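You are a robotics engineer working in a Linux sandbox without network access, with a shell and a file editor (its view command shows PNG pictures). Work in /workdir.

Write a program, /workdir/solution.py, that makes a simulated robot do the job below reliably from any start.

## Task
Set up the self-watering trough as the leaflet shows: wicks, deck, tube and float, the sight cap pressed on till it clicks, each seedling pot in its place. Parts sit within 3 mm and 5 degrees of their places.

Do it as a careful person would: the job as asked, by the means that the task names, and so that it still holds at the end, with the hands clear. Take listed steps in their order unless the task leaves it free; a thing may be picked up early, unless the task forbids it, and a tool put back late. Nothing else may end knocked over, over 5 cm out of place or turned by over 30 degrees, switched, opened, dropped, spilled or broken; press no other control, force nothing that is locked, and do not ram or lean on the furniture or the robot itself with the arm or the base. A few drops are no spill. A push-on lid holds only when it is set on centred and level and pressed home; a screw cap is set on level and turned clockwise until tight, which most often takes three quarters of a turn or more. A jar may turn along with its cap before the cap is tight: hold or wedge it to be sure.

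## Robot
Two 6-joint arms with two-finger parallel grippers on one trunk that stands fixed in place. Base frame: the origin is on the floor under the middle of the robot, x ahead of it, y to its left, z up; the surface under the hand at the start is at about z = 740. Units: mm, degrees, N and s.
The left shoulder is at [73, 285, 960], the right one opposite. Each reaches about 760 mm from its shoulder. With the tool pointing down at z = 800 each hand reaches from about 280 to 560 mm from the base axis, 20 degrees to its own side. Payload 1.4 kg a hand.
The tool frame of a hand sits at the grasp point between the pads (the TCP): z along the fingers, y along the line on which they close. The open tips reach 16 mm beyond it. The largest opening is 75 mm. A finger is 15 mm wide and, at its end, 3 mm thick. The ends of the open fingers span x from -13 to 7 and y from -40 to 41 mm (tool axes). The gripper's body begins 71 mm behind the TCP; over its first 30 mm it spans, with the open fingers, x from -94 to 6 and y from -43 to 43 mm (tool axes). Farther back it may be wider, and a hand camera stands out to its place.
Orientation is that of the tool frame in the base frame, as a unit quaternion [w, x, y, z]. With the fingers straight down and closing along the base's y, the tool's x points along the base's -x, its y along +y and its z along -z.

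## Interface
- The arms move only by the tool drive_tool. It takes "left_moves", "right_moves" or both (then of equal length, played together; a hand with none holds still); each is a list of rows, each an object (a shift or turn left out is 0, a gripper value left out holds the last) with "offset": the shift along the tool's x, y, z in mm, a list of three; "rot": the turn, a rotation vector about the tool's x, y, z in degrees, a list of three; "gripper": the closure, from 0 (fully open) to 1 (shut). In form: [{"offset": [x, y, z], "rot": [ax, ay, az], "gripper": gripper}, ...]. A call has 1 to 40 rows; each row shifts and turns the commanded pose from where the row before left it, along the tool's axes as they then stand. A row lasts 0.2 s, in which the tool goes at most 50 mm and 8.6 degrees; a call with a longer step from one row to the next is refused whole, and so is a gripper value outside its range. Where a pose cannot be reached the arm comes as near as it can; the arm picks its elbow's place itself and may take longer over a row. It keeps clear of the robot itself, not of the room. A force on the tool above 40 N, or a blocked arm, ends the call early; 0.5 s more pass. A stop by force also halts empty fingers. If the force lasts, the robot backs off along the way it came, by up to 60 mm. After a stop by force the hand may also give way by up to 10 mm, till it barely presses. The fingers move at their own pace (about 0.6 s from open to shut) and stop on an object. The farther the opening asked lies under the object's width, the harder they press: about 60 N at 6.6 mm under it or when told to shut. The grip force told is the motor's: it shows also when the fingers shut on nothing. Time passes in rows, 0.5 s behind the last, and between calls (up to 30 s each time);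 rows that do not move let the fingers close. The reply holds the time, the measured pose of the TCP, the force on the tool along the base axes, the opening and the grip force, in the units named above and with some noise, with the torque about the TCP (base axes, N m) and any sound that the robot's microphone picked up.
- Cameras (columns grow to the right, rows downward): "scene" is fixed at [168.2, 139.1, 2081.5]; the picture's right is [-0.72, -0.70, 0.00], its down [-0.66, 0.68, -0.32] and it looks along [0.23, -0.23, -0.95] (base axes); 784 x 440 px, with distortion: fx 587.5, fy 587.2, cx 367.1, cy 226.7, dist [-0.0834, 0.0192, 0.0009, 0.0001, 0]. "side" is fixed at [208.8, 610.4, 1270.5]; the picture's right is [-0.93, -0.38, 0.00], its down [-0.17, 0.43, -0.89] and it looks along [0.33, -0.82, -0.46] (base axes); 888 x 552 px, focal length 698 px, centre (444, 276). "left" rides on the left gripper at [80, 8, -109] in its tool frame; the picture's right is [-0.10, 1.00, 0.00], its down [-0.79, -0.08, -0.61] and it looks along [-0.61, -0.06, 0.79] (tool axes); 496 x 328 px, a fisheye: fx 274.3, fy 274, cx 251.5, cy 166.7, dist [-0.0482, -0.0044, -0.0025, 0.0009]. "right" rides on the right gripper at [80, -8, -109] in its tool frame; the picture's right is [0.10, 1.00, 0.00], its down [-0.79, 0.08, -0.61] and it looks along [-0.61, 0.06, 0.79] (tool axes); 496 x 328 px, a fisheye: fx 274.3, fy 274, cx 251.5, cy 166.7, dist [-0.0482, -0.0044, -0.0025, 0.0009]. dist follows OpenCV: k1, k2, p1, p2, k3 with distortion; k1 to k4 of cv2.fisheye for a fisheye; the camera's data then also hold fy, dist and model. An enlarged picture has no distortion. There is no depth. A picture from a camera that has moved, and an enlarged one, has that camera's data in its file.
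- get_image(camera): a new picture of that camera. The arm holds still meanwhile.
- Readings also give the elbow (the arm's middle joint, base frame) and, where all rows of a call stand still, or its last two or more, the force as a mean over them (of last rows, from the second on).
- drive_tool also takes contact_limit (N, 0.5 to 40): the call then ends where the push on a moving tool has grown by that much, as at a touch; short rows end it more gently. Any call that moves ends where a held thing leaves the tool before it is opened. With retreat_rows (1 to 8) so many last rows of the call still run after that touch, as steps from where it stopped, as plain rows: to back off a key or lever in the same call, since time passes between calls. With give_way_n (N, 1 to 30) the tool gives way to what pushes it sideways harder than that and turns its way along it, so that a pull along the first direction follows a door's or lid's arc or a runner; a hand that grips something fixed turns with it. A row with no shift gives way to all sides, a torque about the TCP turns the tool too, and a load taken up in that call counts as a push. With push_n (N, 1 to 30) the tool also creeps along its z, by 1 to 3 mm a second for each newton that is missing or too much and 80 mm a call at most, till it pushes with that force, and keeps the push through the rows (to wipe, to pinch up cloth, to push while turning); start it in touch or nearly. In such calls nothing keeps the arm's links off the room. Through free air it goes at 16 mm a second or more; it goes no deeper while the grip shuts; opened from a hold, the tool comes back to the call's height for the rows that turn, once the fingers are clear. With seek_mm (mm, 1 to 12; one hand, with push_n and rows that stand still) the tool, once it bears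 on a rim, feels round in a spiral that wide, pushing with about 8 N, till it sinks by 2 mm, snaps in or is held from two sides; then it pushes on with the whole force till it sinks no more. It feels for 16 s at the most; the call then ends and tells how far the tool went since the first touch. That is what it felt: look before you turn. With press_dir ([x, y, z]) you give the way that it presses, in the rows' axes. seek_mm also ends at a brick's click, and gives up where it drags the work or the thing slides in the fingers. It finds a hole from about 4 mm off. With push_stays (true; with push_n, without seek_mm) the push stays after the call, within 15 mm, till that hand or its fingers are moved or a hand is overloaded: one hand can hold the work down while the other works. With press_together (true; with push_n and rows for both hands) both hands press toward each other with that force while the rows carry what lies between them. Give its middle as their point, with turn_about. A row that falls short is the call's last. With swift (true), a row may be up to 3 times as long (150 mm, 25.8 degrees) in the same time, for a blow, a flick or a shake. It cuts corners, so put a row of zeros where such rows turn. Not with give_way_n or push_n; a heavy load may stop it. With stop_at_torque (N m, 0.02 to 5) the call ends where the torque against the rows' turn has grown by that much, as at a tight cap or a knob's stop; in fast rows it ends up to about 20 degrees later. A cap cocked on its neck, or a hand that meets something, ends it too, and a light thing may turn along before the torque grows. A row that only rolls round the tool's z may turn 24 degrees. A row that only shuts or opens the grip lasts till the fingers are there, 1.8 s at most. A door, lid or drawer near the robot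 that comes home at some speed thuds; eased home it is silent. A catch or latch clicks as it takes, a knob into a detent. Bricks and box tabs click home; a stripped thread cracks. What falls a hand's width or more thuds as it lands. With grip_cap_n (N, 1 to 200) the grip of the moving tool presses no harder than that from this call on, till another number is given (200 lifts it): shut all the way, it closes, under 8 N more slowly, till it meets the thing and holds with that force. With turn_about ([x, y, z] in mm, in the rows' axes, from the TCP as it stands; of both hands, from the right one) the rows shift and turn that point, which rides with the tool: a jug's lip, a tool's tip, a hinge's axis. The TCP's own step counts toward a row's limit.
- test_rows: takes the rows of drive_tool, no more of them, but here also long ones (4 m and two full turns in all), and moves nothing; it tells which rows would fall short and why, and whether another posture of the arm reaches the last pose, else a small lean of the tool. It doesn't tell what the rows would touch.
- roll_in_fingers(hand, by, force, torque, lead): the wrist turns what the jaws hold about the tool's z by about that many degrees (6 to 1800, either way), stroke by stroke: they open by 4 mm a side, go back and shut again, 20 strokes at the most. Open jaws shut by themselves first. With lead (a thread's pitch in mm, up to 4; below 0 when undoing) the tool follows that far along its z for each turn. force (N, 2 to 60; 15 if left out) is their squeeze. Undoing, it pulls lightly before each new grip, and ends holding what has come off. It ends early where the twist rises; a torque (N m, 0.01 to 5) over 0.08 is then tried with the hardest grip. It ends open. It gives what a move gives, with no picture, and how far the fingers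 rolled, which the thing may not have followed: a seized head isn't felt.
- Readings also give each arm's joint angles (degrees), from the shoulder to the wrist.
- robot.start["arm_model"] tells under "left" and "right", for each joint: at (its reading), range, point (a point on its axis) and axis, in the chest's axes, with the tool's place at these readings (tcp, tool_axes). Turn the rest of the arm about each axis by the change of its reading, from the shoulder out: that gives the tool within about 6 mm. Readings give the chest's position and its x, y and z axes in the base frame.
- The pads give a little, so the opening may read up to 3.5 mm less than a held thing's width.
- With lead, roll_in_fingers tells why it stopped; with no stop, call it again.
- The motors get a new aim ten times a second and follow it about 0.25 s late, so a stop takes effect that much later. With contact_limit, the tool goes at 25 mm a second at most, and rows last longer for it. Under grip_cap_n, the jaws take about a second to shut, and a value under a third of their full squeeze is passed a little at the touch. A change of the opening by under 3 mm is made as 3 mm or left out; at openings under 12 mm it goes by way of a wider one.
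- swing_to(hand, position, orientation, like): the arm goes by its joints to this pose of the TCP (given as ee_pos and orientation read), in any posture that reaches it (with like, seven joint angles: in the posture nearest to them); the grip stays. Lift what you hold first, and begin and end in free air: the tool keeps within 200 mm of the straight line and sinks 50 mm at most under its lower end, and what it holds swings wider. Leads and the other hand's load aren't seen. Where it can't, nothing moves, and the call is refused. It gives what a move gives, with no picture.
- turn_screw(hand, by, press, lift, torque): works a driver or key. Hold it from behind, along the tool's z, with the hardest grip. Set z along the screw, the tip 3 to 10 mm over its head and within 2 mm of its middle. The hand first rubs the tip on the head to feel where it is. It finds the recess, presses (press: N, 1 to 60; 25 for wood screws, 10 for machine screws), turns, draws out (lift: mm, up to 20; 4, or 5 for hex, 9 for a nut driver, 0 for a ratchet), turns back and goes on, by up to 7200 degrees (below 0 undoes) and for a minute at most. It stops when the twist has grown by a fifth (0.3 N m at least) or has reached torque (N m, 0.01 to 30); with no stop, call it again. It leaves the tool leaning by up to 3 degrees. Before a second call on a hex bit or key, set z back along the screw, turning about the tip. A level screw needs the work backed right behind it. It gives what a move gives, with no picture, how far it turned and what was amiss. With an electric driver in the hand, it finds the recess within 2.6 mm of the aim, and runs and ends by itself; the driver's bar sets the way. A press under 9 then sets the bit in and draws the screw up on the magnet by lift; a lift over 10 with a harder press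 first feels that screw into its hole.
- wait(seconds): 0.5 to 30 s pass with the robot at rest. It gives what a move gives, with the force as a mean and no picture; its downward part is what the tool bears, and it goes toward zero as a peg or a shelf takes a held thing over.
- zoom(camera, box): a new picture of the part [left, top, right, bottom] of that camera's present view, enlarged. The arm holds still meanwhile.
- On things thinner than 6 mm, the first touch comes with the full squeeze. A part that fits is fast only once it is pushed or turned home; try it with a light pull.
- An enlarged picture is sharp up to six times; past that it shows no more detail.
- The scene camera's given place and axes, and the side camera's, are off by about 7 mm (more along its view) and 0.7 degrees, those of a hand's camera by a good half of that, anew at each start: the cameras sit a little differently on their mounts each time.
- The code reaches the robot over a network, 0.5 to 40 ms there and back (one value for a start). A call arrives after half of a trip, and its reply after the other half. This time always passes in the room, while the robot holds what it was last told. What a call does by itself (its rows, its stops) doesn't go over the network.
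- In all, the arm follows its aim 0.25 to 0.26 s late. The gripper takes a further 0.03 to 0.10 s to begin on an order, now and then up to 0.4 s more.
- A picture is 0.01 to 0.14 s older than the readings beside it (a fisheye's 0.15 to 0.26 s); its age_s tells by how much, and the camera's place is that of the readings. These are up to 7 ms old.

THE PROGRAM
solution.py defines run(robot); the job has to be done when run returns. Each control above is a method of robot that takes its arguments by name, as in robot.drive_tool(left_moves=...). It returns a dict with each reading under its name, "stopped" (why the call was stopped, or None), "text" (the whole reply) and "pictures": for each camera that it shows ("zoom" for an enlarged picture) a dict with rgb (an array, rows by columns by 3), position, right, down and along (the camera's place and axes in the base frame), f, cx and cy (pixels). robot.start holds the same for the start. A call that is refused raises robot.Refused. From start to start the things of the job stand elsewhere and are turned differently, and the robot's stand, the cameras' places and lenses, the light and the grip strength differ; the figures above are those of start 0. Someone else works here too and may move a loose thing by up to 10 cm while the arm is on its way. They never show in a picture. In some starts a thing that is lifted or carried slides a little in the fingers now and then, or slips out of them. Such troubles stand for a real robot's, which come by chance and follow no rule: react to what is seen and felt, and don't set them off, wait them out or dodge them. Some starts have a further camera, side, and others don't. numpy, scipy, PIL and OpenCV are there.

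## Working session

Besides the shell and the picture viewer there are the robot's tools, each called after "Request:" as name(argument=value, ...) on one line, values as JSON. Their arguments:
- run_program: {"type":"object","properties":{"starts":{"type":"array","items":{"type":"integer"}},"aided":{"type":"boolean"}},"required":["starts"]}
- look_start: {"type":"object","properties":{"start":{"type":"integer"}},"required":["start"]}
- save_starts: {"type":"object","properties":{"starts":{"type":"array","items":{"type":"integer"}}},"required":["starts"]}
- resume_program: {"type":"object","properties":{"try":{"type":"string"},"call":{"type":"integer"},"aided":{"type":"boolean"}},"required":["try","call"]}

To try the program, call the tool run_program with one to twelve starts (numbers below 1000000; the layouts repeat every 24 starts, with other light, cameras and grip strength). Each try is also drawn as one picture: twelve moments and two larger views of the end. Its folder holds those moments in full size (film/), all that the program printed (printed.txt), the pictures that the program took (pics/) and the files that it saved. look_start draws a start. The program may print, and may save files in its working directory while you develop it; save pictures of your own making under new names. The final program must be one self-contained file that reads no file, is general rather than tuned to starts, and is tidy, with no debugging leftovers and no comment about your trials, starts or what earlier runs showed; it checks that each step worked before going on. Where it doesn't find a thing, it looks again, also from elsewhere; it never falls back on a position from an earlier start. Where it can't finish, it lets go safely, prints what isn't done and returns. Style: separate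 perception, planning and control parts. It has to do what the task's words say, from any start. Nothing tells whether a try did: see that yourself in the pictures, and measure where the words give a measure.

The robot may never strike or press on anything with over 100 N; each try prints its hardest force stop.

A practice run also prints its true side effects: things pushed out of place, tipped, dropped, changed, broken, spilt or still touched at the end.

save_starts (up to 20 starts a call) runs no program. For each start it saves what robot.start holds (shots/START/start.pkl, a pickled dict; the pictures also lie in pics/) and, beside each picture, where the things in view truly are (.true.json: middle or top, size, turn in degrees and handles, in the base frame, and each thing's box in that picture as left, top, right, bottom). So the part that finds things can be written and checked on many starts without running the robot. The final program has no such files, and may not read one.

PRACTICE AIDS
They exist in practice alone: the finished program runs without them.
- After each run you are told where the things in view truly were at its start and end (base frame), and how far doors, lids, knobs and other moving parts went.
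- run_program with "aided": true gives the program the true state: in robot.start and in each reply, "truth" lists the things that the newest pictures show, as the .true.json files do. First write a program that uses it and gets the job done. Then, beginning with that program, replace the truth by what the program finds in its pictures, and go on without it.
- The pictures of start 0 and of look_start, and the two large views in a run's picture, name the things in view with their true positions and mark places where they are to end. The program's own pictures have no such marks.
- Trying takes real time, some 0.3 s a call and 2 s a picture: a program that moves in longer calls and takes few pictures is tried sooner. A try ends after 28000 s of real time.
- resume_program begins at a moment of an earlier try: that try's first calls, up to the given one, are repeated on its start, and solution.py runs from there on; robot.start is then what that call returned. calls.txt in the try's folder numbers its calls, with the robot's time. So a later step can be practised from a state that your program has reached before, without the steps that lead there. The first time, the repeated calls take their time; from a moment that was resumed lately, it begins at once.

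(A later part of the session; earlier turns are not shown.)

```bash
cd /workdir && cat src/h_hand.py src/i_handle.py
```

```text
# ======================================================================================
# Control: one hand
# ======================================================================================

ROW_UNITS = np.array([1, 1, 1, DEG, DEG, DEG])


class Lead:
    """Learns by how much each joint must be led: by an offset, and by its friction in the way that it turns."""

    FRICTION = np.array([0.1, 0.43, 0.15, 0.15, 0.2, 0.15])
    SCATTER = np.array([0.09, 0.14, 0.25, 0.22, 0.1, 0.1])

    def __init__(self):
        self.state = np.c_[np.zeros(6), self.FRICTION]
        self.P = np.zeros((6, 2, 2))
        self.doubt(0.4, 0.3)

    def doubt(self, offset, friction=0.0):
        self.P[:, 0, 0] += offset ** 2
        self.P[:, 1, 1] += (friction * self.FRICTION) ** 2

    def angles(self, ways):
        return self.state[:, 0] + ways * self.state[:, 1]

    def learn(self, ways, short, travel):
        """Takes in by how much the joints fell short after turning these ways (from -1 to 1)."""
        self.doubt(0.025 + 0.008 * travel + np.abs(short).max() ** 2 / 6, min(0.02 + 0.005 * travel, 0.2))
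        A = np.c_[np.ones(6), ways]
        spread = np.einsum("jab,jb->ja", self.P, A)
        gain = spread / ((spread * A).sum(1) + self.SCATTER ** 2)[:, None]
        self.state += gain * short[:, None]
        self.state[:, 1] = np.clip(self.state[:, 1], 0.3 * self.FRICTION, 3 * self.FRICTION)
        self.P -= gain[:, :, None] * spread[:, None]


class Hand:
    """Drives one arm to true poses, keeping track of the pose that its motors aim at."""

    def __init__(self, robot, side, belief):
        self.robot, self.side = robot, side
        self.arm = Arm(robot.start["arm_model"][side], np.array(robot.start["chest position"]))
        self.reply = robot.start
        self.tool = ToolNode(belief, self.arm, *self._readings())
        self.camera = Camera(robot, side, belief, self.tool)
        self.aim, self.lead, self.load = self.tool.told, Lead(), np.zeros(3)
        self.held = self.held_gap = None
        self.clicked = self.registered = False
        self.parked = np.array([80 * np.sign(self.arm.base[1]), -5, 95, 75, 0, 0])

    def _readings(self):
        w, x, y, z = self.reply[self.side + "_orientation"]
        told = frame(Rotation.from_quat([x, y, z, w]).as_matrix(), self.reply[self.side + "_ee_pos"])
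        return told, self.arm.angles(self.reply[self.side + "_joint angles"])

    @property
    def pose(self):
        return self.tool.pose

    @property
    def joints(self):
        return self.tool.q + self.tool.error

    def outline(self):
        """The arm as a line of points."""
        pose, points, _ = self.arm.chain(self.joints)
        return np.vstack([points[:5], pose[:3, 3]])

    @property
    def gap(self):
        return self.reply[self.side + "_finger_gap"]

    @property
    def force(self):
        return np.array(self.reply[self.side + "_force"])

    def send(self, aims, gap=None, **options):
        """Leads the motors' aim through the poses, in rows that are rounded as the robot rounds them.

        Tells whether the calls ran to their end.
        """
        rows = []
        for aim in aims:
            start, d = self.aim, twist_between(self.aim, aim)
            n = int(max(np.linalg.norm(d[:3]) / 48, np.linalg.norm(d[3:]) / (8 * DEG))) + 1
            for i in range(1, n + 1):
                row = np.round(twist_between(self.aim, blend(start, aim, i / n)) / ROW_UNITS, 1)
                rows.append({"offset": row[:3].tolist(), "rot": row[3:].tolist()})
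                self.aim = twisted(self.aim, row * ROW_UNITS)
        if gap is not None:
            rows[0]["gripper"] = float(np.clip(1 - gap / FULL_GAP, 0, 1))
        for i in range(0, len(rows), 40):
            self.reply = self.robot.drive_tool(**{self.side + "_moves": rows[i:i + 40]}, **options)
            self.tool.moved(*self._readings())
            self.clicked |= bool(re.search(r"heard:.*(snap|click)", self.reply["text"]))
            if self.reply["stopped"]:
                self.aim, self.lead = self.tool.told, Lead()
                return False
        return True

    def drive(self, path, gap=None, touching=False, **options):
        """Follows joint angles, one set a row, as the motors are to read them; tells whether the arm got near their end."""
        q, self.load = np.vstack([self.arm.solve(self.tool.told)[0], path]), np.zeros(3)
        rows = np.r_[1:len(q), len(q) - 1]
        ways = np.clip((q[np.minimum(rows + 2, len(q) - 1)] - q[np.maximum(rows - 3, 0)]) / 0.2, -1, 1)
        if not self.send(self.arm.pose(q[rows] + self.lead.angles(ways)), gap, **options):
            return False
        if touching:
            return True
        if np.linalg.norm(twist_between(self.arm.pose(q[-1]), self.tool.told)[:3]) > 25:
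            self.aim, self.lead = self.tool.told, Lead()
            return False
        self.lead.learn(ways[-1], q[-1] - self.arm.solve(self.tool.told)[0], np.abs(q[-1] - q[0]).max())
        return True

    def follow(self, joint_path, step=35, gap=None):
        """Travels along true joint angles at `step` mm a row."""
        q = np.vstack([self.joints, joint_path])
        moves = np.linalg.norm(np.diff(self.arm.pose(q)[:, :3, 3], axis=0), axis=1)
        along = np.r_[0, np.cumsum(np.maximum(moves / step, np.abs(np.diff(q, axis=0)).max(1) / 6.5) + 1e-6)]
        at = np.linspace(0, along[-1], int(along[-1]) + 2)[1:]
        return self.drive(np.array([np.interp(at, along, column) for column in q.T]).T - self.tool.error, gap)

    def go(self, *poses, step=12, **options):
        """Moves in straight lines through true poses nearby at `step` mm a row."""
        path = [self.tool.told]
        for start, goal in ((path[-1], self.tool.told_for(pose)) for pose in poses):
            d = twist_between(start, goal)
            n = int(max(np.linalg.norm(d[:3]) / step, np.linalg.norm(d[3:]) / (4 * DEG))) + 1
            path += [blend(start, goal, i / n) for i in range(1, n + 1)]
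        return self.drive(self.arm.solve(np.array(path[1:]))[0], **options)

    def settle(self, pose, within=1.0, tries=3, point=(0, 0, 0)):
        """Goes to the pose and corrects until a point of the tool is centred; its height counts less."""
        for _ in range(tries):
            miss = (apply(pose, point) - apply(self.pose, point)) * (1, 1, 0.4)
            if np.linalg.norm(miss) < within and np.linalg.norm(twist_between(self.pose, pose)[3:]) < max(within, 0.8) * DEG:
                break
            if not self.go(pose):
                return False
        return True

    def bear(self, stages, point):
        """Passes through stages (true pose, force), leading the soft joints so that a point of the tool exerts that force."""
        path, pose, force = [], self.pose, self.load
        for next_pose, next_force in stages:
            d = twist_between(pose, next_pose)
            n = int(max(np.linalg.norm(d[:3]) / 2, np.linalg.norm(d[3:]) / (1.5 * DEG), np.linalg.norm(next_force - force) / 2.1, 2)) + 1
            for s in np.arange(1, n + 1) / n:
                T = blend(pose, next_pose, s)
                f = T[:3, :3].T @ (force + s * (next_force - force))
                torques = self.arm.jacobian(self.arm.solve(T)[0]).T @ np.r_[f, np.cross(point, f)] / DEG
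                path.append(self.arm.solve(self.tool.told_for(T))[0] + torques / self.arm.STIFFNESS)
            pose, force = next_pose, next_force
        self.load = force * self.drive(np.array(path), touching=True)

    def open(self, gap):
        self.send([self.aim], gap)

    def close(self, force):
        self.send([self.aim], 0, grip_cap_n=force)


# ======================================================================================
# Control: taking, carrying and placing parts
# ======================================================================================

class Trouble(Exception):
    """A step didn't go as planned; the bench has to be looked over again."""


class Handler:
    """Carries out hops, checking each stage by sight and touch."""

    def __init__(self, bench, eyes, planner, hands):
        self.bench, self.eyes, self.planner, self.hands = bench, eyes, planner, hands
        self.cap_clicked = False

    # ---- travelling

    def balls(self, hand):
        balls = hand_balls(hand.gap)
        if hand.held:
            part = hand.held.kind.balls()
            balls = np.vstack([balls, np.c_[apply(hand.held.local, part[:, :3]), part[:, 3]]])
        return balls

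    def swing(self, hand, q, gap=None):
        """Travels to the joint angles through free air."""
        room = self.planner.room()
        for _ in range(3):
            way = find_way(room, hand.arm, hand.joints, q, self.balls(hand))
            arrived = hand.follow(way[1:], 25 if hand.held else 35, gap)
            self.check_grip(hand)
            if arrived:
                return
            hand.go(shifted(hand.pose, 15 * UP))
        raise Trouble("the arm doesn't get through")

    def travel(self, hand, pose, gap=None):
        for other in self.hands:
            if other is not hand:
                self.park(other)
        self.swing(hand, hand.arm.solve(pose)[0], gap)
        hand.settle(pose, 4, 1)

    def park(self, hand):
        if np.abs(hand.joints - hand.parked).max() > 8:
            self.swing(hand, hand.parked)

    def check_grip(self, hand):
        if hand.held and hand.gap < hand.held_gap - 4:
            thing, hand.held = hand.held, None
            thing.lose()
            raise Trouble(f"the {thing.kind.name} slipped out of the fingers")

    # ---- looking

    def look_over(self, hand, thing):
        """Measures a loose thing and its neighbours, the plainest first; tells what `Eyes.measure` tells of the thing."""
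        bench, eyes = self.bench, self.eyes
        near = [t for t in bench.neighbours(thing.middle, 110) if t is not thing]
        for t in near + [thing]:
            t.doubt(t.shake() / 8)
        view, seen = eyes.picture(hand, [thing], 80), {}
        for t in sorted(near + [thing], key=lambda t: -eyes.in_sight(hand, view, bench.stand_in(t))):
            if t is thing and bench.either_way(thing) and not thing.sighted:
                eyes.check_ends(hand, view, thing)
            seen[t] = eyes.measure(hand, view, bench.stand_in(t))
        if seen[thing]:
            thing.sighted = hand.registered = True
        missing = [t for t in near if seen[t] is False and not t.rechecked and t.in_full_view(hand.camera, view)]
        for t in near:
            t.rechecked = t in missing or (t.rechecked and not seen[t])
        if missing:
            raise Trouble(f"the {missing[0].kind.name} may have been moved")
        return seen[thing]

    def look_from(self, hand, pose, thing):
        """Looks a thing over from a pose; a hand that hasn't seen anything yet also measures its fingers there."""
        self.travel(hand, pose, FULL_GAP)
        if not hand.registered:
            self.eyes.find_fingers(hand)
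        return self.look_over(hand, thing)

    def sight(self, hands, thing):
        """Makes sure from a safe height that a loose thing is where it is thought to be.

        Each hand first looks at the trough, which shows where its camera truly is.
        """
        trough = self.bench.trough
        for hand, pose in self.planner.viewpoints(hands, thing.corners, 260, thing)[:2]:
            if not hand.registered and thing is not trough:
                for _, over_trough in self.planner.viewpoints([hand], trough.corners, 260, trough)[:1]:
                    self.look_from(hand, over_trough, trough)
            if self.look_from(hand, pose, thing):
                return
        thing.refute(0 if thing.sighted else 1)
        raise Trouble(f"the {thing.kind.name} isn't where it was")

    def search(self, thing, seats=()):
        """Looks with the hands' cameras for a thing that the scene camera doesn't show."""
        guesses = [shifted(seat.pose, up * UP) for seat in seats for up in (0, 10)]
        for n, point in enumerate(self.planner.search_places(thing)):
            within = 110 if thing.kind.round else 160
            for hand, pose in self.planner.viewpoints(self.hands, ring_points(60, 15, n=8) + point, 2.6 * within)[:2 if n < 3 else 1]:
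                self.travel(hand, pose, FULL_GAP)
                if self.eyes.search(hand, thing, point, within, guesses):
                    return
        raise Trouble(f"the {thing.kind.name} is nowhere to be seen")

    def measure_held(self, hand):
        thing = hand.held
        thing.doubt(thing.shake() / 100)
        if self.eyes.measure(hand, self.eyes.picture(hand, [thing], 8), thing) is False:
            raise Trouble(f"the {thing.kind.name} isn't seen in the fingers")

    # ---- taking

    def hover(self, thing, hop):
        """Brings the open hand over the thing; tells whether it sees it from there."""
        gap, rise = opening(hop.grasp, hop.source), max(thing.top - hop.take[2, 3] + 30, 45)
        pose = hover_pose(self.planner.room(), hop.hand.arm, hop.take, rise, hand_balls(gap))
        self.travel(hop.hand, pose, min(gap + 20, FULL_GAP))
        return self.look_over(hop.hand, thing)

    def approach(self, thing, hop):
        """Looks at the thing with the hand that is to take it."""
        if not (hop.hand.registered and self.hover(thing, hop)):
            self.sight([hop.hand], thing)

    def take(self, thing, hop):
        hand, kind, gap = hop.hand, thing.kind, opening(hop.grasp, hop.source)
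        grasp, rise = inv(thing.pose) @ hop.take, max(thing.top - hop.take[2, 3] + 20, 20)
        away = twist_between(hand.pose, hop.take)
        if np.linalg.norm(away[3:]) > 12 * DEG or np.linalg.norm(away[:3]) > 1.5 * rise + 60:
            self.hover(thing, hop)
        above = shifted(thing.pose @ grasp, rise * UP)
        hand.go(shifted(above, max(hand.pose[2, 3] - above[2, 3], 0) * UP), above, gap=gap)
        for height in (rise, 0):
            seen = self.eyes.measure(hand, self.eyes.picture(hand, [thing], 8), thing)
            if seen is False and height:
                raise Trouble(f"the {kind.name} isn't where it was")
            if seen is None:
                self.look_over(hand, thing)
            hand.settle(shifted(thing.pose @ grasp, height * UP), 1.2)
            hand.settle(thing.pose @ grasp, 1.2)
        hand.close(kind.squeeze)
        if not -4 < hand.gap - hop.grasp.width < (8 if thing.lying else 3):
            hand.open(gap)
            hand.go(above)
            thing.refute(0.4)
            raise Trouble(f"the fingers didn't close well on the {kind.name}")
        thing.grip(hand.tool, hop.grasp)
        hand.held, hand.held_gap = thing, hand.gap
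        hand.go(shifted(hand.pose, hop.source.rise * UP))
        self.check_grip(hand)

    # ---- setting down

    def holding_at(self, hand, pose):
        """The tool's pose that brings the held part to a pose; a round part keeps its present spin."""
        thing = hand.held
        if thing.kind.round:
            pose = frame(turn_onto(thing.pose[:3, 2], pose[:3, 2]) @ thing.pose[:3, :3], pose[:3, 3])
        return pose @ inv(thing.local)

    def carry(self, hand, sites):
        """Takes the held part to a place above the best of the sites, and tells which; None if none will do."""
        placing = self.planner.placing(hand.held, hand, sites)
        if placing:
            self.travel(hand, shifted(placing[1], placing[0].rise * UP))
        return placing and placing[0]

    def release(self, hand, site):
        thing, hand.held = hand.held, None
        hand.open(min(hand.gap + 2 * site.play + 1, FULL_GAP))
        hand.go(shifted(hand.pose, max(thing.top - hand.pose[2, 3] + 25, 25) * UP), step=8)

    def set_down(self, hand, site):
        """Lowers the held part onto the table and lets it go."""
        thing = hand.held
        self.eyes.measure(hand, self.eyes.picture(hand, [thing], 8), thing)
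        hand.settle(self.holding_at(hand, shifted(site.pose, 5 * UP)), 0.8)
        hand.settle(self.holding_at(hand, shifted(site.pose, -0.5 * UP)), 0.8, 2)
        self.check_grip(hand)
        if thing.pose[2, 3] > site.pose[2, 3] + 9:
            raise Trouble(f"something is under the {thing.kind.name}")
        thing.rest(shifted(site.pose, (thing.pose - site.pose)[:3, 3] * (1, 1, 0)), 3, 4)
        self.release(hand, site)

    def put_aside(self, hand):
        """Sets the held part down at any free place."""
        site = self.carry(hand, self.planner.stops(self.planner.room(), hand.held)) or self.carry(
            hand, self.planner.stops(self.planner.room(), hand.held, lying=True))
        if not site:
            raise Trouble(f"there is no place for the {hand.held.kind.name}")
        self.set_down(hand, site)

    def let_go(self, hand):
        """Lowers the held part right where it is till it touches something, and opens the fingers."""
        thing = hand.held
        hand.go(shifted(hand.pose, (TABLE - thing.corners[:, 2].min()) * UP), step=4, touching=True, contact_limit=8)
        thing.lose()
        self.release(hand, Site(thing.pose))

    # ---- inserting

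    def hold_over(self, hand, seat, height):
        return self.holding_at(hand, shifted(seat.pose, height * UP))

    def look_in(self, hand, seat):
        self.check_grip(hand)
        view = hand.camera.look_at(seat.outline(hand.held), 8)
        for thing in dict.fromkeys((self.bench.landmark, seat.guide, hand.held)):
            self.eyes.measure(hand, view, thing)

    def align(self, hand, seat, height):
        """Holds the part `height` over its seat, looking and correcting until it is about centred there."""
        for _ in range(4):
            hand.settle(self.hold_over(hand, seat, height), 1.0, 3, hand.held.local[:3, 3])
            self.look_in(hand, seat)
            if seat.offset(hand.held) < 2 and seat.lean(hand.held) < 1.5:
                return

    def lower(self, hand, seat, height, width=0.0):
        """Centres the part and lowers it gently to a height over its seat; tells whether it got there.

        With a `width` it bears on what it meets, and feels round in a spiral that wide.
        """
        goal = self.hold_over(hand, seat, height)
        spiral = [shifted(goal, direction(30 * i) * width * np.sqrt(i / 32)) for i in range(1, 33)] + [goal]
        hand.go(shifted(goal, (hand.pose - goal)[2, 3] * UP), goal, *spiral * bool(width), step=3, touching=True)
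        self.check_grip(hand)
        return hand.pose[2, 3] - goal[2, 3] < 3

    def enter(self, hand, seat, height):
        """Leads the part's foot through an opening; where it meets the rim, it feels for the way in."""
        for width in (2.0, 3.0, 4.0):
            self.align(hand, seat, height + 3)
            if self.lower(hand, seat, height - 6):
                return
            self.look_in(hand, seat)
            if self.lower(hand, seat, height - 7, width):
                return
            self.look_in(hand, seat)
            hand.go(self.hold_over(hand, seat, height + 3))
        raise Trouble(f"the {hand.held.kind.name} doesn't go in")

    def leaning(self, hand, seat, way, clear, out, height, lean):
        """The tool's pose that leans the held part one `way`, with its foot `out` mm off its seat toward `clear`."""
        return self.holding_at(hand, frame(rot(np.cross(UP, way) * lean * DEG), seat.pose[:3, 3] + out * clear + height * UP))

    def hook(self, hand, seat, gate):
        """Works a part through a snug opening: its low side catches the rim, and it is righted while drawn against it."""
        thing, ahead = hand.held, heading(hand.pose[:3, 2] - hand.pose[:3, 0])
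        ways = [direction(ahead + turn) for turn in (0, 180, 90, -90)]
        poses = np.array([self.leaning(hand, seat, way, way, 0, gate, 15) for way in ways])
        way = ways[np.argmin(hold_costs(self.planner.room(), hand.arm, poses, hand.gap, 5) + (0, 1, 3, 3))]
        clear = way if thing.kind is CAP else -way      # the cap goes round its rim, the tube inside
        at, foot = functools.partial(self.leaning, hand, seat, way, clear), thing.local[:3, 3]
        for out, over in ((3, 1), (4.5, 0), (2, 0.5), (6, -1)):
            for _ in range(2):
                hand.settle(at(out, gate + 6, 15), 0.8, 3, foot)
                self.look_in(hand, seat)
            hand.go(at(out, gate + over, 15), step=3, touching=True)
            hand.bear([(at(0, gate + over, 15), 0 * UP), (at(1 - out, gate + over - 0.5, 15), -0.7 * clear)], foot)
            hand.bear([(at(-2, gate - 1, 10), -0.7 * clear - UP), (at(-2, gate - 3, 5), -0.7 * clear - 2 * UP),
                       (at(-1, gate - 6, 0), -0.3 * clear - 3 * UP)], foot)
            self.look_in(hand, seat)
            if seat.height(thing) < gate - 3 and seat.offset(thing) < 7 and seat.lean(thing) < 6:
                return
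            hand.go(shifted(hand.pose, (gate + 7 - seat.height(thing)) * UP))
        raise Trouble(f"the {thing.kind.name} doesn't go in")

    def press(self, hand, seat):
        """Presses the cap down, harder each time, till it clicks."""
        for force in (14, 20, 26, 32):
            pose = self.hold_over(hand, seat, seat.height(hand.held))
            hand.bear([(pose, -f * UP) for f in (3, force, force, 0)], hand.held.local[:3, 3])
            self.look_in(hand, seat)
            self.cap_clicked = hand.clicked
            if self.cap_clicked:
                return
        if seat.height(hand.held) > 2:
            raise Trouble("the sight cap doesn't go home")

    def insert(self, hand, site):
        """Leads the held part through its seat's openings, one after the other, and lets it go there."""
        thing, seat, landmark = hand.held, site.seat, self.bench.landmark
        self.measure_held(hand)
        self.bench.trough.doubt(self.bench.trough.shake() / 8)
        if self.eyes.measure(hand, self.eyes.picture(hand, [landmark], 10), landmark) is False:
            raise Trouble("the trough isn't where it was")
        hand.clicked = False
        for gate in seat.gates:
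            if gate > site.drop:
                (self.hook if gate == seat.snug else self.enter)(hand, seat, gate)
        if thing.kind is CAP:
            self.press(hand, seat)
        elif seat.height(thing) > site.drop + 2:
            self.lower(hand, seat, site.drop)
        thing.seat(seat)
        self.release(hand, site)
        self.inspect([hand], thing)

    def sits(self, hand, view, thing):
        """Whether the picture shows the part in its place."""
        for guide in dict.fromkeys((self.bench.landmark, thing.place.guide)):
            self.eyes.measure(hand, view, guide)
        return self.eyes.measure(hand, view, thing) and thing.place.holds(thing)

    def inspect(self, hands, thing):
        """Looks, if need be from several sides, at whether a part that was let go sits in its place."""
        for hand, pose in self.planner.viewpoints(hands, thing.corners, 180 + thing.kind.radius, thing):
            self.travel(hand, pose)
            if self.sits(hand, self.eyes.picture(hand, [thing], 60 if thing.kind.round else 15), thing):
                return
            thing.seat(thing.place)
        if not (thing.kind is CAP and self.cap_clicked):
            thing.lose()
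            raise Trouble(f"the {thing.kind.name} doesn't sit right")

    def review(self, things):
        """Checks in one picture that the things still sit in their places, and looks closer where it doesn't show that."""
        for hand, pose in self.planner.viewpoints(self.hands, np.vstack([t.corners for t in things]), 260, *things)[:1]:
            self.travel(hand, pose)
            view = self.eyes.picture(hand, [self.bench.trough, *things], 10)
            things = [t for t in things if not self.sits(hand, view, t)]
        for thing in things:
            thing.seat(thing.place)
            self.inspect(self.hands, thing)
```

```bash
cd /workdir && cat src/f_plan.py src/j_job.py
```

```text
# ======================================================================================
# Planning: free space, the hops of a part to its seat, and the arm's ways
# ======================================================================================

FAR = 25.0          # clearances count up to this
HOP_COST = 3.0
FULL_GAP = 75.0
TRAVEL = TABLE + 110      # a travelling hand and its load stay above this height, clear of any part wherever it stands
DETOURS = ((0, 0), (35, 0), (70, 0), (0, -50), (70, -50), (35, 60), (110, 0), (110, 60), (170, 140))      # higher, farther back
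TRUNK = (60, 0, 0, 112, 440, 0, 876)      # the prism round the robot's own body that the hands must stay out of


class Room:
    """The obstacles: the table, the known things and the clutter of unknown ones."""

    def __init__(self, things, clutter):
        self.prisms = [TRUNK] + [p for t in things if t.kind is not LEAFLET for p in t.kind.prisms(t.pose)]
        self.wedges = [hull(t.corners) for t in things if t.kind is LEAFLET]
        self.clutter = clutter

    def distance(self, points, table=True):
        flat = points.reshape(-1, 3)
        d = np.minimum(flat[:, 2] - TABLE if table else np.inf, self.clutter.distance(flat))
        for planes in self.wedges:
            d = np.minimum(d, (flat @ planes[:, :3].T + planes[:, 3]).max(1))
        low = np.flatnonzero(flat[:, 2] < max(p[-1] for p in self.prisms) + 2 * FAR)
        x, y, z = flat[low].T.copy()
        for px, py, yaw, a, b, r, top in self.prisms:
            c, s = direction(yaw)[:2]
            k = np.flatnonzero((np.abs(x - px) < a * abs(c) + b * abs(s) + r + 2 * FAR)
                               & (np.abs(y - py) < a * abs(s) + b * abs(c) + r + 2 * FAR) & (z < top + 2 * FAR))
            dx, dy = x[k] - px, y[k] - py
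            u, v, up = np.abs(dx * c + dy * s) - a, np.abs(dy * c - dx * s) - b, z[k] - top
            side = np.hypot(np.maximum(u, 0), np.maximum(v, 0)) + np.minimum(np.maximum(u, v), 0) - r
            apart = np.hypot(np.maximum(side, 0), np.maximum(up, 0)) + np.minimum(np.maximum(side, up), 0)
            d[low[k]] = np.minimum(d[low[k]], apart)
        return d.reshape(points.shape[:-1])

    def clearance(self, poses, balls, table=True):
        """How far the balls, carried by each of the poses, keep from everything."""
        points = balls[:, :3] @ poses[..., :3, :3].swapaxes(-1, -2) + poses[..., None, :3, 3]
        return np.minimum((self.distance(points, table) - balls[:, 3]).min(-1), FAR)

    def arm_clearance(self, arm, q, balls):
        """The same for a hand at these joint angles; the wrist's motor and the upper arm near the camera count too."""
        poses, points, axes = arm.chain(q)
        motor = self.distance(points[..., 4, :] - 66 * axes[..., 4, :]) - 52
        camera, upper = poses[..., :3, :] @ (85, 0, -116, 1) - points[..., 1, :], unit(points[..., 2, :] - points[..., 1, :])
        beside = camera - upper * np.clip((camera * upper).sum(-1, keepdims=True), -60, arm.UPPER[2])
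        return np.min([self.clearance(poses, balls), motor, np.linalg.norm(beside, axis=-1) - 78], axis=0)


class Site:
    """Where a part is taken or left: its pose, how high it must rise from there, and the fingers' play round it."""

    def __init__(self, pose, rise=30.0, play=6.0, penalty=0.0, seat=None, drop=0.0):
        self.pose, self.rise, self.play, self.penalty, self.seat, self.drop = pose, rise, play, penalty, seat, drop

    def spins(self, kind):
        """The part's poses that look alike here."""
        if not kind.round:
            return self.pose[None]
        if self.pose[2, 2] > 0.7:
            return self.pose @ frame(about(2, np.arange(0, 360, 10) - heading(self.pose[:3, 0])))
        return self.pose @ frame(about(2, heading(self.pose[2, :2]) + np.arange(0, 360, 12)))


class Seat:
    """A part's place in the thing that guides it there.

    `gates` are the heights over that place at which the part's foot meets an opening, of which one may be `snug`;
    `drops` are the heights at which it may be let go, each with a penalty.
    """

    def __init__(self, guide, x, z, gates, rise, play, drops, snug=None):
        self.guide, self.local, self.gates, self.snug = guide, frame(None, (x, 0, z)), gates, snug
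        self.rise, self.play, self.drops = rise, play, drops

    @property
    def pose(self):
        return self.guide.pose @ self.local

    def sites(self):
        return [Site(shifted(self.pose, drop * UP), self.rise - drop, self.play, penalty, self, drop) for drop, penalty in self.drops]

    def outline(self, thing):
        """Points round the held part and what shows the place that it is to enter."""
        if self.guide.kind is TROUGH:
            return self.guide.corners
        mouth = [apply(self.pose, ring_points(thing.kind.radius + 12, self.gates[0] + dz, n=8)) for dz in (-20, 0)]
        return np.vstack([thing.corners, *mouth])

    def offset(self, thing):
        """How far the part's foot, or either end of a long part, is off to the side."""
        feet = np.array([(0, 0, 0)] if thing.kind.round else [(-125, 0, 0), (125, 0, 0)])
        return np.hypot(*(apply(inv(self.pose) @ thing.pose, feet) - feet).T[:2]).max()

    def lean(self, thing):
        return angle_between(self.pose[:3, 2], thing.pose[:3, 2])

    def height(self, thing):
        return (inv(self.pose) @ thing.pose)[2, 3]

    def holds(self, thing):
        """Whether the part sits in this place."""
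        middle = apply(inv(self.pose) @ thing.pose, thing.kind.shape.centre) - thing.kind.shape.centre
        return np.linalg.norm(middle) < 3.0 and self.lean(thing) < (5.0 if thing.kind.round else 1.5)


class Hop:
    """One pick and place: the hand, its grasp, the two sites and the tool's poses there."""

    def __init__(self, hand, grasp, source, target, take, leave):
        self.hand, self.grasp, self.source, self.target, self.take, self.leave = hand, grasp, source, target, take, leave


def opening(grasp, site):
    return min(grasp.width + 2 * site.play, FULL_GAP)


def hold_costs(room, arm, poses, gap, rise):
    """How awkward each of the tool poses is, from 0 to infinity (blocked or out of reach)."""
    cost = np.full(poses.shape[:-2], np.inf)
    q, slack = arm.solve(poses)
    slack = np.minimum(slack, arm.solve(shifted(poses, np.multiply.outer(rise, UP)))[1])
    roll = np.arcsin(np.clip(poses[..., 2, 1], -1, 1)) / DEG
    ok = (slack > 2.5) & (poses[..., 2, 2] < -0.3) & (np.abs(roll) < 30)
    if ok.any():
        clear = room.arm_clearance(arm, q[ok], hand_balls(gap))
        awkward = (np.maximum(9 - clear, 0) / 3.5) ** 2 + (np.maximum(9 - slack[ok], 0) / 4) ** 2 + (roll[ok] / 15) ** 2
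        awkward += 8 * np.maximum(1.5 - clear, 0) + (q[ok][:, 4] / 45) ** 2 + (q[ok][:, 5] / 130) ** 2
        cost[ok] = np.where(clear > -3, awkward, np.inf)
    return cost


def site_costs(room, options, kind, sites):
    """For each site and each option (hand, grasp): the least cost of holding the part there, and the tool's pose for it."""
    costs, poses = np.full((len(sites), len(options)), np.inf), np.zeros((len(sites), len(options), 4, 4))
    spins = [site.spins(kind) for site in sites]
    for key in {(len(s), site.play) for s, site in zip(spins, sites)}:
        group = [i for i, site in enumerate(sites) if (len(spins[i]), site.play) == key]
        parts, rise = np.array([spins[i] for i in group]), np.array([[sites[i].rise] for i in group])
        for k, (hand, grasp) in enumerate(options):
            tools = parts @ grasp.pose
            cost = hold_costs(room, hand.arm, tools, opening(grasp, sites[group[0]]), rise)
            best = np.arange(len(group)), cost.argmin(1)
            costs[group, k], poses[group, k] = cost[best] + grasp.penalty / 2, tools[best]
    return costs + np.array([site.penalty for site in sites]).reshape(-1, 1), poses


def resting_sites(room, kind, lying, nearest):
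    """Free places on the table, not nearer to the robot than x = `nearest`, where a part can wait."""
    spots = np.array([(x, y, TABLE) for x in np.arange(nearest, 620, 25) for y in range(-600, 601, 25)], float)
    spots = spots[room.clutter.on_table(spots[:, None] + ring_points(35, 0, n=8)).all(1)]
    turns = [np.eye(3)] if kind.round else about(2, np.arange(0, 360, 15))
    if lying:
        turns = about(2, np.arange(0, 360, 30)) @ about(1, 90)
    sites = []
    for R in turns:
        poses = frame(R, spots + lying * (UP * (kind.radius + kind.spare) - R[:, 2] * kind.height / 2))
        footprint = apply(frame(R), kind.corners()) + poses[:, None, :3, 3]
        clear = room.clearance(poses, kind.balls(), table=False) * room.clutter.on_table(footprint).all(1)
        chosen = []
        for i in np.argsort(-clear, kind="stable"):
            if clear[i] > (20 if kind.round else 10) and all(np.abs(spots[i] - spots[j]).max() > (70 if lying else 45) for j in chosen):
                chosen.append(i)
        sites += [Site(poses[i], penalty=((FAR - clear[i]) / 12) ** 2 + 3 * (kind is FLOAT and not lying)) for i in chosen]
    return sites


def sources_of(room, thing):
    """The thing's site. One that lies may also be taken askew, and either way round if its ends are alike."""
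    kind, rises = thing.kind, np.arange(30.0, 100, 10)
    rise = rises[(room.clearance(shifted(thing.pose, np.outer(rises, UP)), kind.balls(), table=False) > 3).argmax()]
    if not thing.lying:
        return [Site(thing.pose, rise, play, (7 - play) / 3) for play in (7.0, 4.0)]
    ways = [(0, 7.0, 0), (0, 4.0, 1)] + [(skew, 5 + abs(skew) / 7, 3 + abs(skew) / 2) for skew in (-20, -12, 12, 20)]
    return [Site(shifted(kind.turned_round(thing.pose, turn + skew), max(kind.spare, 2 * bool(skew)) * UP), rise, play, penalty)
            for turn in (0, 180)[:1 + kind.reversible] for skew, play, penalty in ways]


def best_route(room, options, kind, sources, targets, stops=()):
    """The cheapest hops from a source to a target, by way of up to three of the stops: (cost, hops)."""
    sites = [*sources, *stops, *targets]
    costs, poses = site_costs(room, options, kind, sites)
    total = np.r_[np.zeros(len(sources)), np.full(len(sites) - len(sources), np.inf)]
    routes, best = [[] for _ in sites], (np.inf, [])
    for _ in range(4 if stops else 1):
        taking = total[:, None] + costs
        taking[len(sites) - len(targets):] = np.inf
        origin = taking.argmin(0)
        leaving = taking.min(0) + costs + HOP_COST
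        total, option = leaving.min(1), leaving.argmin(1)
        routes = [routes[origin[k]] + [Hop(*options[k], sites[origin[k]], sites[i], poses[origin[k], k], poses[i, k])]
                  for i, k in enumerate(option)]
        end = len(sites) - len(targets) + total[-len(targets):].argmin()
        if total[end] < best[0]:
            best = total[end], routes[end]
    return best


def climb(arm, q, level, pull):
    """Joint angles on a straight way up to a height, drawn back by `pull` or as far as the arm's reach needs."""
    pose = arm.pose(q)
    inward = unit((arm.base - pose[:3, 3]) * (1, 1, 0))
    for back in range(pull, pull + 160, 10):
        shift = max(level - pose[2, 3], 0) * UP + back * inward
        path, slack = arm.solve(shifted(pose, np.outer(np.linspace(0, 1, 2 + int(np.linalg.norm(shift) / 20)), shift)))
        if slack.min() > min(slack[0], 3) - 0.5:
            return path
    return q[None]


def find_way(room, arm, start, goal, balls):
    """Joint angles from start to goal: the lowest way that keeps clear, or else the one that keeps clearest."""
    ways, ends = [], arm.pose([start, goal])
    hang = max(pose[2, 3] - (apply(pose, balls[:, :3])[:, 2] - balls[:, 3]).min() for pose in ends)
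    direct = [(0, 0)] * int(np.linalg.norm((ends[0] - ends[1])[:2, 3]) < 70)
    for level, pull in direct + [(TRAVEL + hang + up, pull) for up, pull in DETOURS]:
        up, down = climb(arm, start, level, pull), climb(arm, goal, level, pull)[::-1]
        across = np.linspace(up[-1], down[0], 2 + int(np.abs(up[-1] - down[0]).max() / 3))
        path = np.vstack([up, across, down])
        clear, tips = room.arm_clearance(arm, path, balls), arm.pose(path)[:, :3, 3]
        along = np.r_[0, np.cumsum(np.linalg.norm(np.diff(tips, axis=0), axis=1))]
        wanted = np.minimum(FAR - 1, np.minimum(clear[0] + 0.2 * along, clear[-1] + 0.2 * (along[-1] - along)) - 2)
        ways.append((min((clear - wanted).min(), 0), path))
    return max(ways, key=lambda way: way[0])[1]


def hover_pose(room, arm, pose, rise, balls):
    """A pose above a grasp from which the hand's camera sees the part: a tilted hand also stands back."""
    back = -pose[:3, 2] * (1, 1, 0) * (pose[2, 0] < 0)
    poses = shifted(pose, np.array([up * UP + share * rise * back for up in (rise, rise + 25, 30) for share in (0.9, 0.5, 0)]))
    q, slack = arm.solve(poses)
    worth = np.minimum(room.arm_clearance(arm, q, balls), 12) - 100 * (slack < 1) - 0.5 * np.arange(len(poses))
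    return poses[worth.argmax()]


class Planner:
    """Decides what to move next so that a part gets to its seat."""

    GOOD = 2 * HOP_COST + 2

    def __init__(self, bench, hands):
        self.bench, self.hands = bench, hands

    def room(self, *without):
        return Room(self.bench.standing(without), self.bench.clutter)

    def options(self, kind):
        return list(itertools.product(self.hands, kind.grasps))

    def stops(self, room, thing, lying=False):
        """Free places for the thing to stand; also to lie, if it lies already or that is asked for."""
        ways = (True, False) if thing.kind.round and (lying or thing.lying) else (False,)
        return [site for way in ways for site in resting_sites(room, thing.kind, way, self.bench.clutter.front + 45)]

    def route(self, thing, targets, *without, direct=False):
        room, options = self.room(thing, *without), self.options(thing.kind)
        cost, hops = best_route(room, options, thing.kind, sources_of(room, thing), targets)
        if cost > self.GOOD and not direct:
            cost, hops = best_route(room, options, thing.kind, sources_of(room, thing), targets, self.stops(room, thing))
        return cost, hops

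    def next_hop(self, things, targets):
        """Which of the things (or what is in its way) to move, and how: (thing, hop), or None."""
        thing = min(things, key=lambda t: self.route(t, targets, direct=True)[0]) if len(things) > 1 else things[0]
        cost, hops = self.route(thing, targets)
        if cost > self.GOOD + HOP_COST:
            movable = [t for t in self.bench.standing([thing]) if t.state == "loose" and t.kind.grasps and t.kind is not FLOAT]
            free_cost, free_hops = self.route(thing, targets, *movable)
            blockers = [t for t in movable if self._margin([t], free_hops) < 6]
            if blockers and free_cost + 1.5 * HOP_COST * len(blockers) < cost:
                cost_away, blocker, away = min((self._clearing(t, thing, free_hops) for t in blockers), key=lambda r: r[0])
                if free_cost + cost_away < cost:
                    return blocker, away[0]
        return (thing, hops[0]) if hops else None

    def placing(self, thing, hand, sites):
        """The best of the sites for a part as it sits in the hand, and the tool's pose there; None if there is none."""
        grasp = Grasp(np.eye(3), 0, hand.gap, 0)
        grasp.pose = inv(thing.local)
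        costs, poses = site_costs(self.room(), [(hand, grasp)], thing.kind, sites)
        return (sites[costs.argmin()], poses[costs.argmin(), 0]) if np.isfinite(costs).any() else None

    def viewpoints(self, hands, points, distance, *without):
        """Up to three (hand, tool pose) from which a hand's camera sees the points, from different sides; the best first."""
        room, target, views = self.room(), points.mean(0), []
        turn, tilt, slope, farther = np.array(list(itertools.product(
            (0, 45, -45, 90, -90), range(-15, 60, 5), (0.45, 0.2), (1, 1.2, 1.45)))).T
        for hand in hands:
            R = tool_rotation(heading(target - hand.arm.base) + turn, tilt)
            sights = unit(R[:, :, 2] - slope[:, None] * R[:, :, 0])
            eyes = target - sights * distance * farther[:, None]
            poses = frame(R, eyes - R @ hand.camera.local[:3, 3])
            q, slack = hand.arm.solve(poses)
            costs = (np.arccos(-sights[:, 2]) / DEG / 35) ** 2 + np.abs(turn) / 120 + 2 * farther - 2 * slope + (q[:, 4] / 45) ** 2
            good = np.flatnonzero(slack > 5)
            good = good[np.argsort(costs[good])[:120]]
            views += [(costs[i] + 8 * self.bench.hidden_share(points, eyes[i], without), sights[i], hand, poses[i])
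                      for i in good[room.arm_clearance(hand.arm, q[good], hand_balls(FULL_GAP)) >= FAR]]
        chosen = []
        for view in sorted(views, key=lambda v: v[0]):
            if len(chosen) < 3 and all(angle_between(view[1], other[1]) > 20 for other in chosen):
                chosen.append(view)
        return [view[2:] for view in chosen]

    def search_places(self, thing):
        """Where to look for a lost thing: where it was last, at the trough, and then all over the table."""
        grid = np.array([(x, y, TABLE) for x in range(330, 760, 140) for y in range(-640, 641, 160)], float)
        ends = [apply(self.bench.trough.pose, (x, 0, 0)) for x in (-60, 60) if self.bench.trough.state == "loose"]
        first = np.mean(ends or grid, axis=0) if thing.last_seen is None else np.r_[thing.last_seen[:2], TABLE]
        return [first] + sorted([*ends, *grid], key=lambda p: np.linalg.norm(p - first) - 200 * any(p is end for end in ends))

    def _margin(self, things, hops):
        """How far the hands keep from the things at the ends of the hops."""
        room = Room(things, self.bench.clutter)
        return min([room.clearance(pose, hand_balls(opening(hop.grasp, site)), table=False)
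                    for hop in hops for pose, site in ((hop.take, hop.source), (hop.leave, hop.target))], default=FAR)

    def _clearing(self, blocker, thing, hops):
        """The cheapest way to set a blocker aside: (cost, blocker, hops)."""
        room = self.room(blocker)
        busy = np.vstack([apply(pose, [(0, 0, 0), (85, 0, -116), (-50, 0, -76)]) for hop in hops for pose in (hop.take, hop.leave)]
                         + [apply(self.bench.trough.pose, [(x, 0, 0) for x in (-100, 0, 100)])])
        sites = resting_sites(room, blocker.kind, blocker.lying, self.bench.clutter.front + 45)
        for site in sites:
            apart = np.linalg.norm((busy - site.pose[:3, 3])[:, :2], axis=1).min()
            site.penalty += (max(170 - apart, 0) / 40) ** 2 + (np.linalg.norm(site.pose[:3, 3] - blocker.middle) / 300) ** 2
        cost, away = best_route(room, self.options(blocker.kind), blocker.kind, sources_of(room, blocker), sites) if sites else (np.inf, [])
        return cost, blocker, away


# ======================================================================================
# The job
# ======================================================================================

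def leaflet_steps(b):
    """The steps in the leaflet's order, each as (parts, their seats)."""
    wick_seats = [Seat(b.trough, x, FLOOR, [10], 62, 2.5, ((0, 0), (4, 1), (7, 3))) for x in WICK_SEATS]
    steps = [(b.wicks, wick_seats),
             ([b.deck], [Seat(b.trough, 0, LEDGE, [12], 24, 5, ((0, 0),))]),
             ([b.tube], [Seat(b.deck, TUBE_SEAT, FLOOR - LEDGE, [45.6, 10], 62, 4, ((0, 0), (4, 1)), snug=45.6)]),
             ([b.float], [Seat(b.tube, 0, 0, [70], 80, 4, ((4, 0), (10, 0.5)))]),
             ([b.cap], [Seat(b.tube, 0, 70 - CAP_DEPTH, [26, CAP_DEPTH], 36, 4, ((0, 0),), snug=CAP_DEPTH)])]
    for colour in ("yellow", "pink", "blue"):
        drops = ((1, 0), (5, 0.7), (10, 1.5), (17, 3))
        steps.append(([b.pots[colour]], [Seat(b.deck, POT_SEATS[colour], -26, [30], 40, 2.5, drops)]))
    return steps


class Job:
    """Works through the steps, and starts afresh from what it sees whenever something has gone wrong."""

    PATIENCE = 32          # for one part: each pick or place takes 1 of it, each trouble 4

    def __init__(self, robot):
        self.bench = Bench()
        self.hands = [Hand(robot, side, self.bench.belief) for side in ("left", "right")]
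        self.eyes = Eyes(robot, self.bench, self.hands)
        self.planner = Planner(self.bench, self.hands)
        self.handler = Handler(self.bench, self.eyes, self.planner, self.hands)
        self.steps, self.failures = leaflet_steps(self.bench), (Trouble, robot.Refused, np.linalg.LinAlgError)
        self.hop, self.deliveries = None, 0
        self.surveyed = self.reviewed = False

    def prepare(self):
        """Measures how the hands' cameras sit, and clears the scene camera's view."""
        for hand in self.hands:
            for gap in (FULL_GAP, 40):
                hand.open(gap)
                self.eyes.find_fingers(hand)
            hand.follow([hand.parked])

    def survey(self):
        for hand in self.hands:
            self.handler.park(hand)
        self.eyes.survey()
        self.surveyed = True

    def find_trough(self):
        trough = self.bench.trough
        if trough.state == "lost":
            self.handler.search(trough)
            self.survey()
        self.handler.sight([min(self.hands, key=lambda hand: np.linalg.norm(hand.arm.base - trough.middle))], trough)
        self.eyes.map_clutter()

    def fetch(self, things, seats):
        """Picks up one of the things, or what is in its way."""
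        if all(thing.state == "lost" for thing in things):
            self.handler.search(things[0], seats)
        things, seen = [thing for thing in things if thing.state == "loose"], set()
        while True:
            plan = self.planner.next_hop(things, [site for seat in seats for site in seat.sites()])
            if not plan:
                unsure = [t for t in things + self.bench.neighbours(seats[0].pose[:3, 3], 150) if not t.sighted]
                if not unsure:
                    things[0].refute(0.5)
                    raise Trouble(f"there is no way to bring the {things[0].kind.name} to its place")
                self.handler.sight(self.hands, unsure[0])
                continue
            thing, self.hop = plan
            if (thing, self.hop.hand) in seen:
                self.deliveries = 0
                return self.handler.take(thing, self.hop)
            self.handler.approach(thing, self.hop)
            seen.add((thing, self.hop.hand))

    def deliver(self, hand):
        """Brings the held part to where its hop ends; where that fails again and again, it is set down to be taken anew."""
        self.deliveries += 1
        target = self.hop.target
        hopeful = self.bench.trough.sighted and self.deliveries <= (2 if target.seat else 1)
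        site = hopeful and self.handler.carry(hand, target.seat.sites() if target.seat else [target])
        if not site:
            self.handler.put_aside(hand)
        elif site.seat:
            self.handler.insert(hand, site)
        else:
            self.handler.set_down(hand, site)

    def open_steps(self):
        """The parts and the free seats of the steps that aren't done."""
        steps = [([t for t in things if t.state != "seated"],
                  [seat for seat in seats if not any(t.state == "seated" and t.place is seat for t in things)])
                 for things, seats in self.steps]
        return [(things, seats) for things, seats in steps if seats]

    def advance(self):
        """Does what is to be done next."""
        if not self.surveyed:
            self.survey()
        holders, steps = [hand for hand in self.hands if hand.held], self.open_steps()
        if holders:
            self.deliver(holders[0])
        elif self.bench.trough.state == "lost" or not self.bench.trough.sighted:
            self.find_trough()
        elif steps:
            self.fetch(*steps[0])
        else:
            self.handler.review([*self.bench.pots.values(), self.bench.cap])
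            self.reviewed = True

    def attempt(self, action, *arguments):
        """Tells whether the action went without trouble; after trouble the table has to be surveyed again."""
        try:
            action(*arguments)
        except self.failures as trouble:
            print("Trouble:", trouble)
            self.surveyed = False
            return False
        return True

    def work(self):
        patience, fewest = self.PATIENCE, np.inf
        while patience > 0 and not self.reviewed:
            patience -= 1 if self.attempt(self.advance) else 4
            left = sum(len(seats) for _, seats in self.open_steps())
            if left < fewest:
                patience, fewest = self.PATIENCE, left

    def finish(self):
        """Lets go of what is still held, draws the hands back and tells how the job stands."""
        for hand in self.hands:
            for way in (self.handler.put_aside, self.handler.let_go):
                if hand.held:
                    self.attempt(way, hand)
            self.attempt(self.handler.park, hand)
        left = [thing.kind.name for things, _ in self.open_steps() for thing in things]
        if self.bench.cap.state == "seated" and not self.handler.cap_clicked:
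            left.append("the sight cap is on, but didn't click")
        print("Not done: " + ", ".join(left) if left else "The trough is set up.")


def run(robot):
    job = Job(robot)
    job.prepare()
    try:
        job.work()
    finally:
        job.finish()
```

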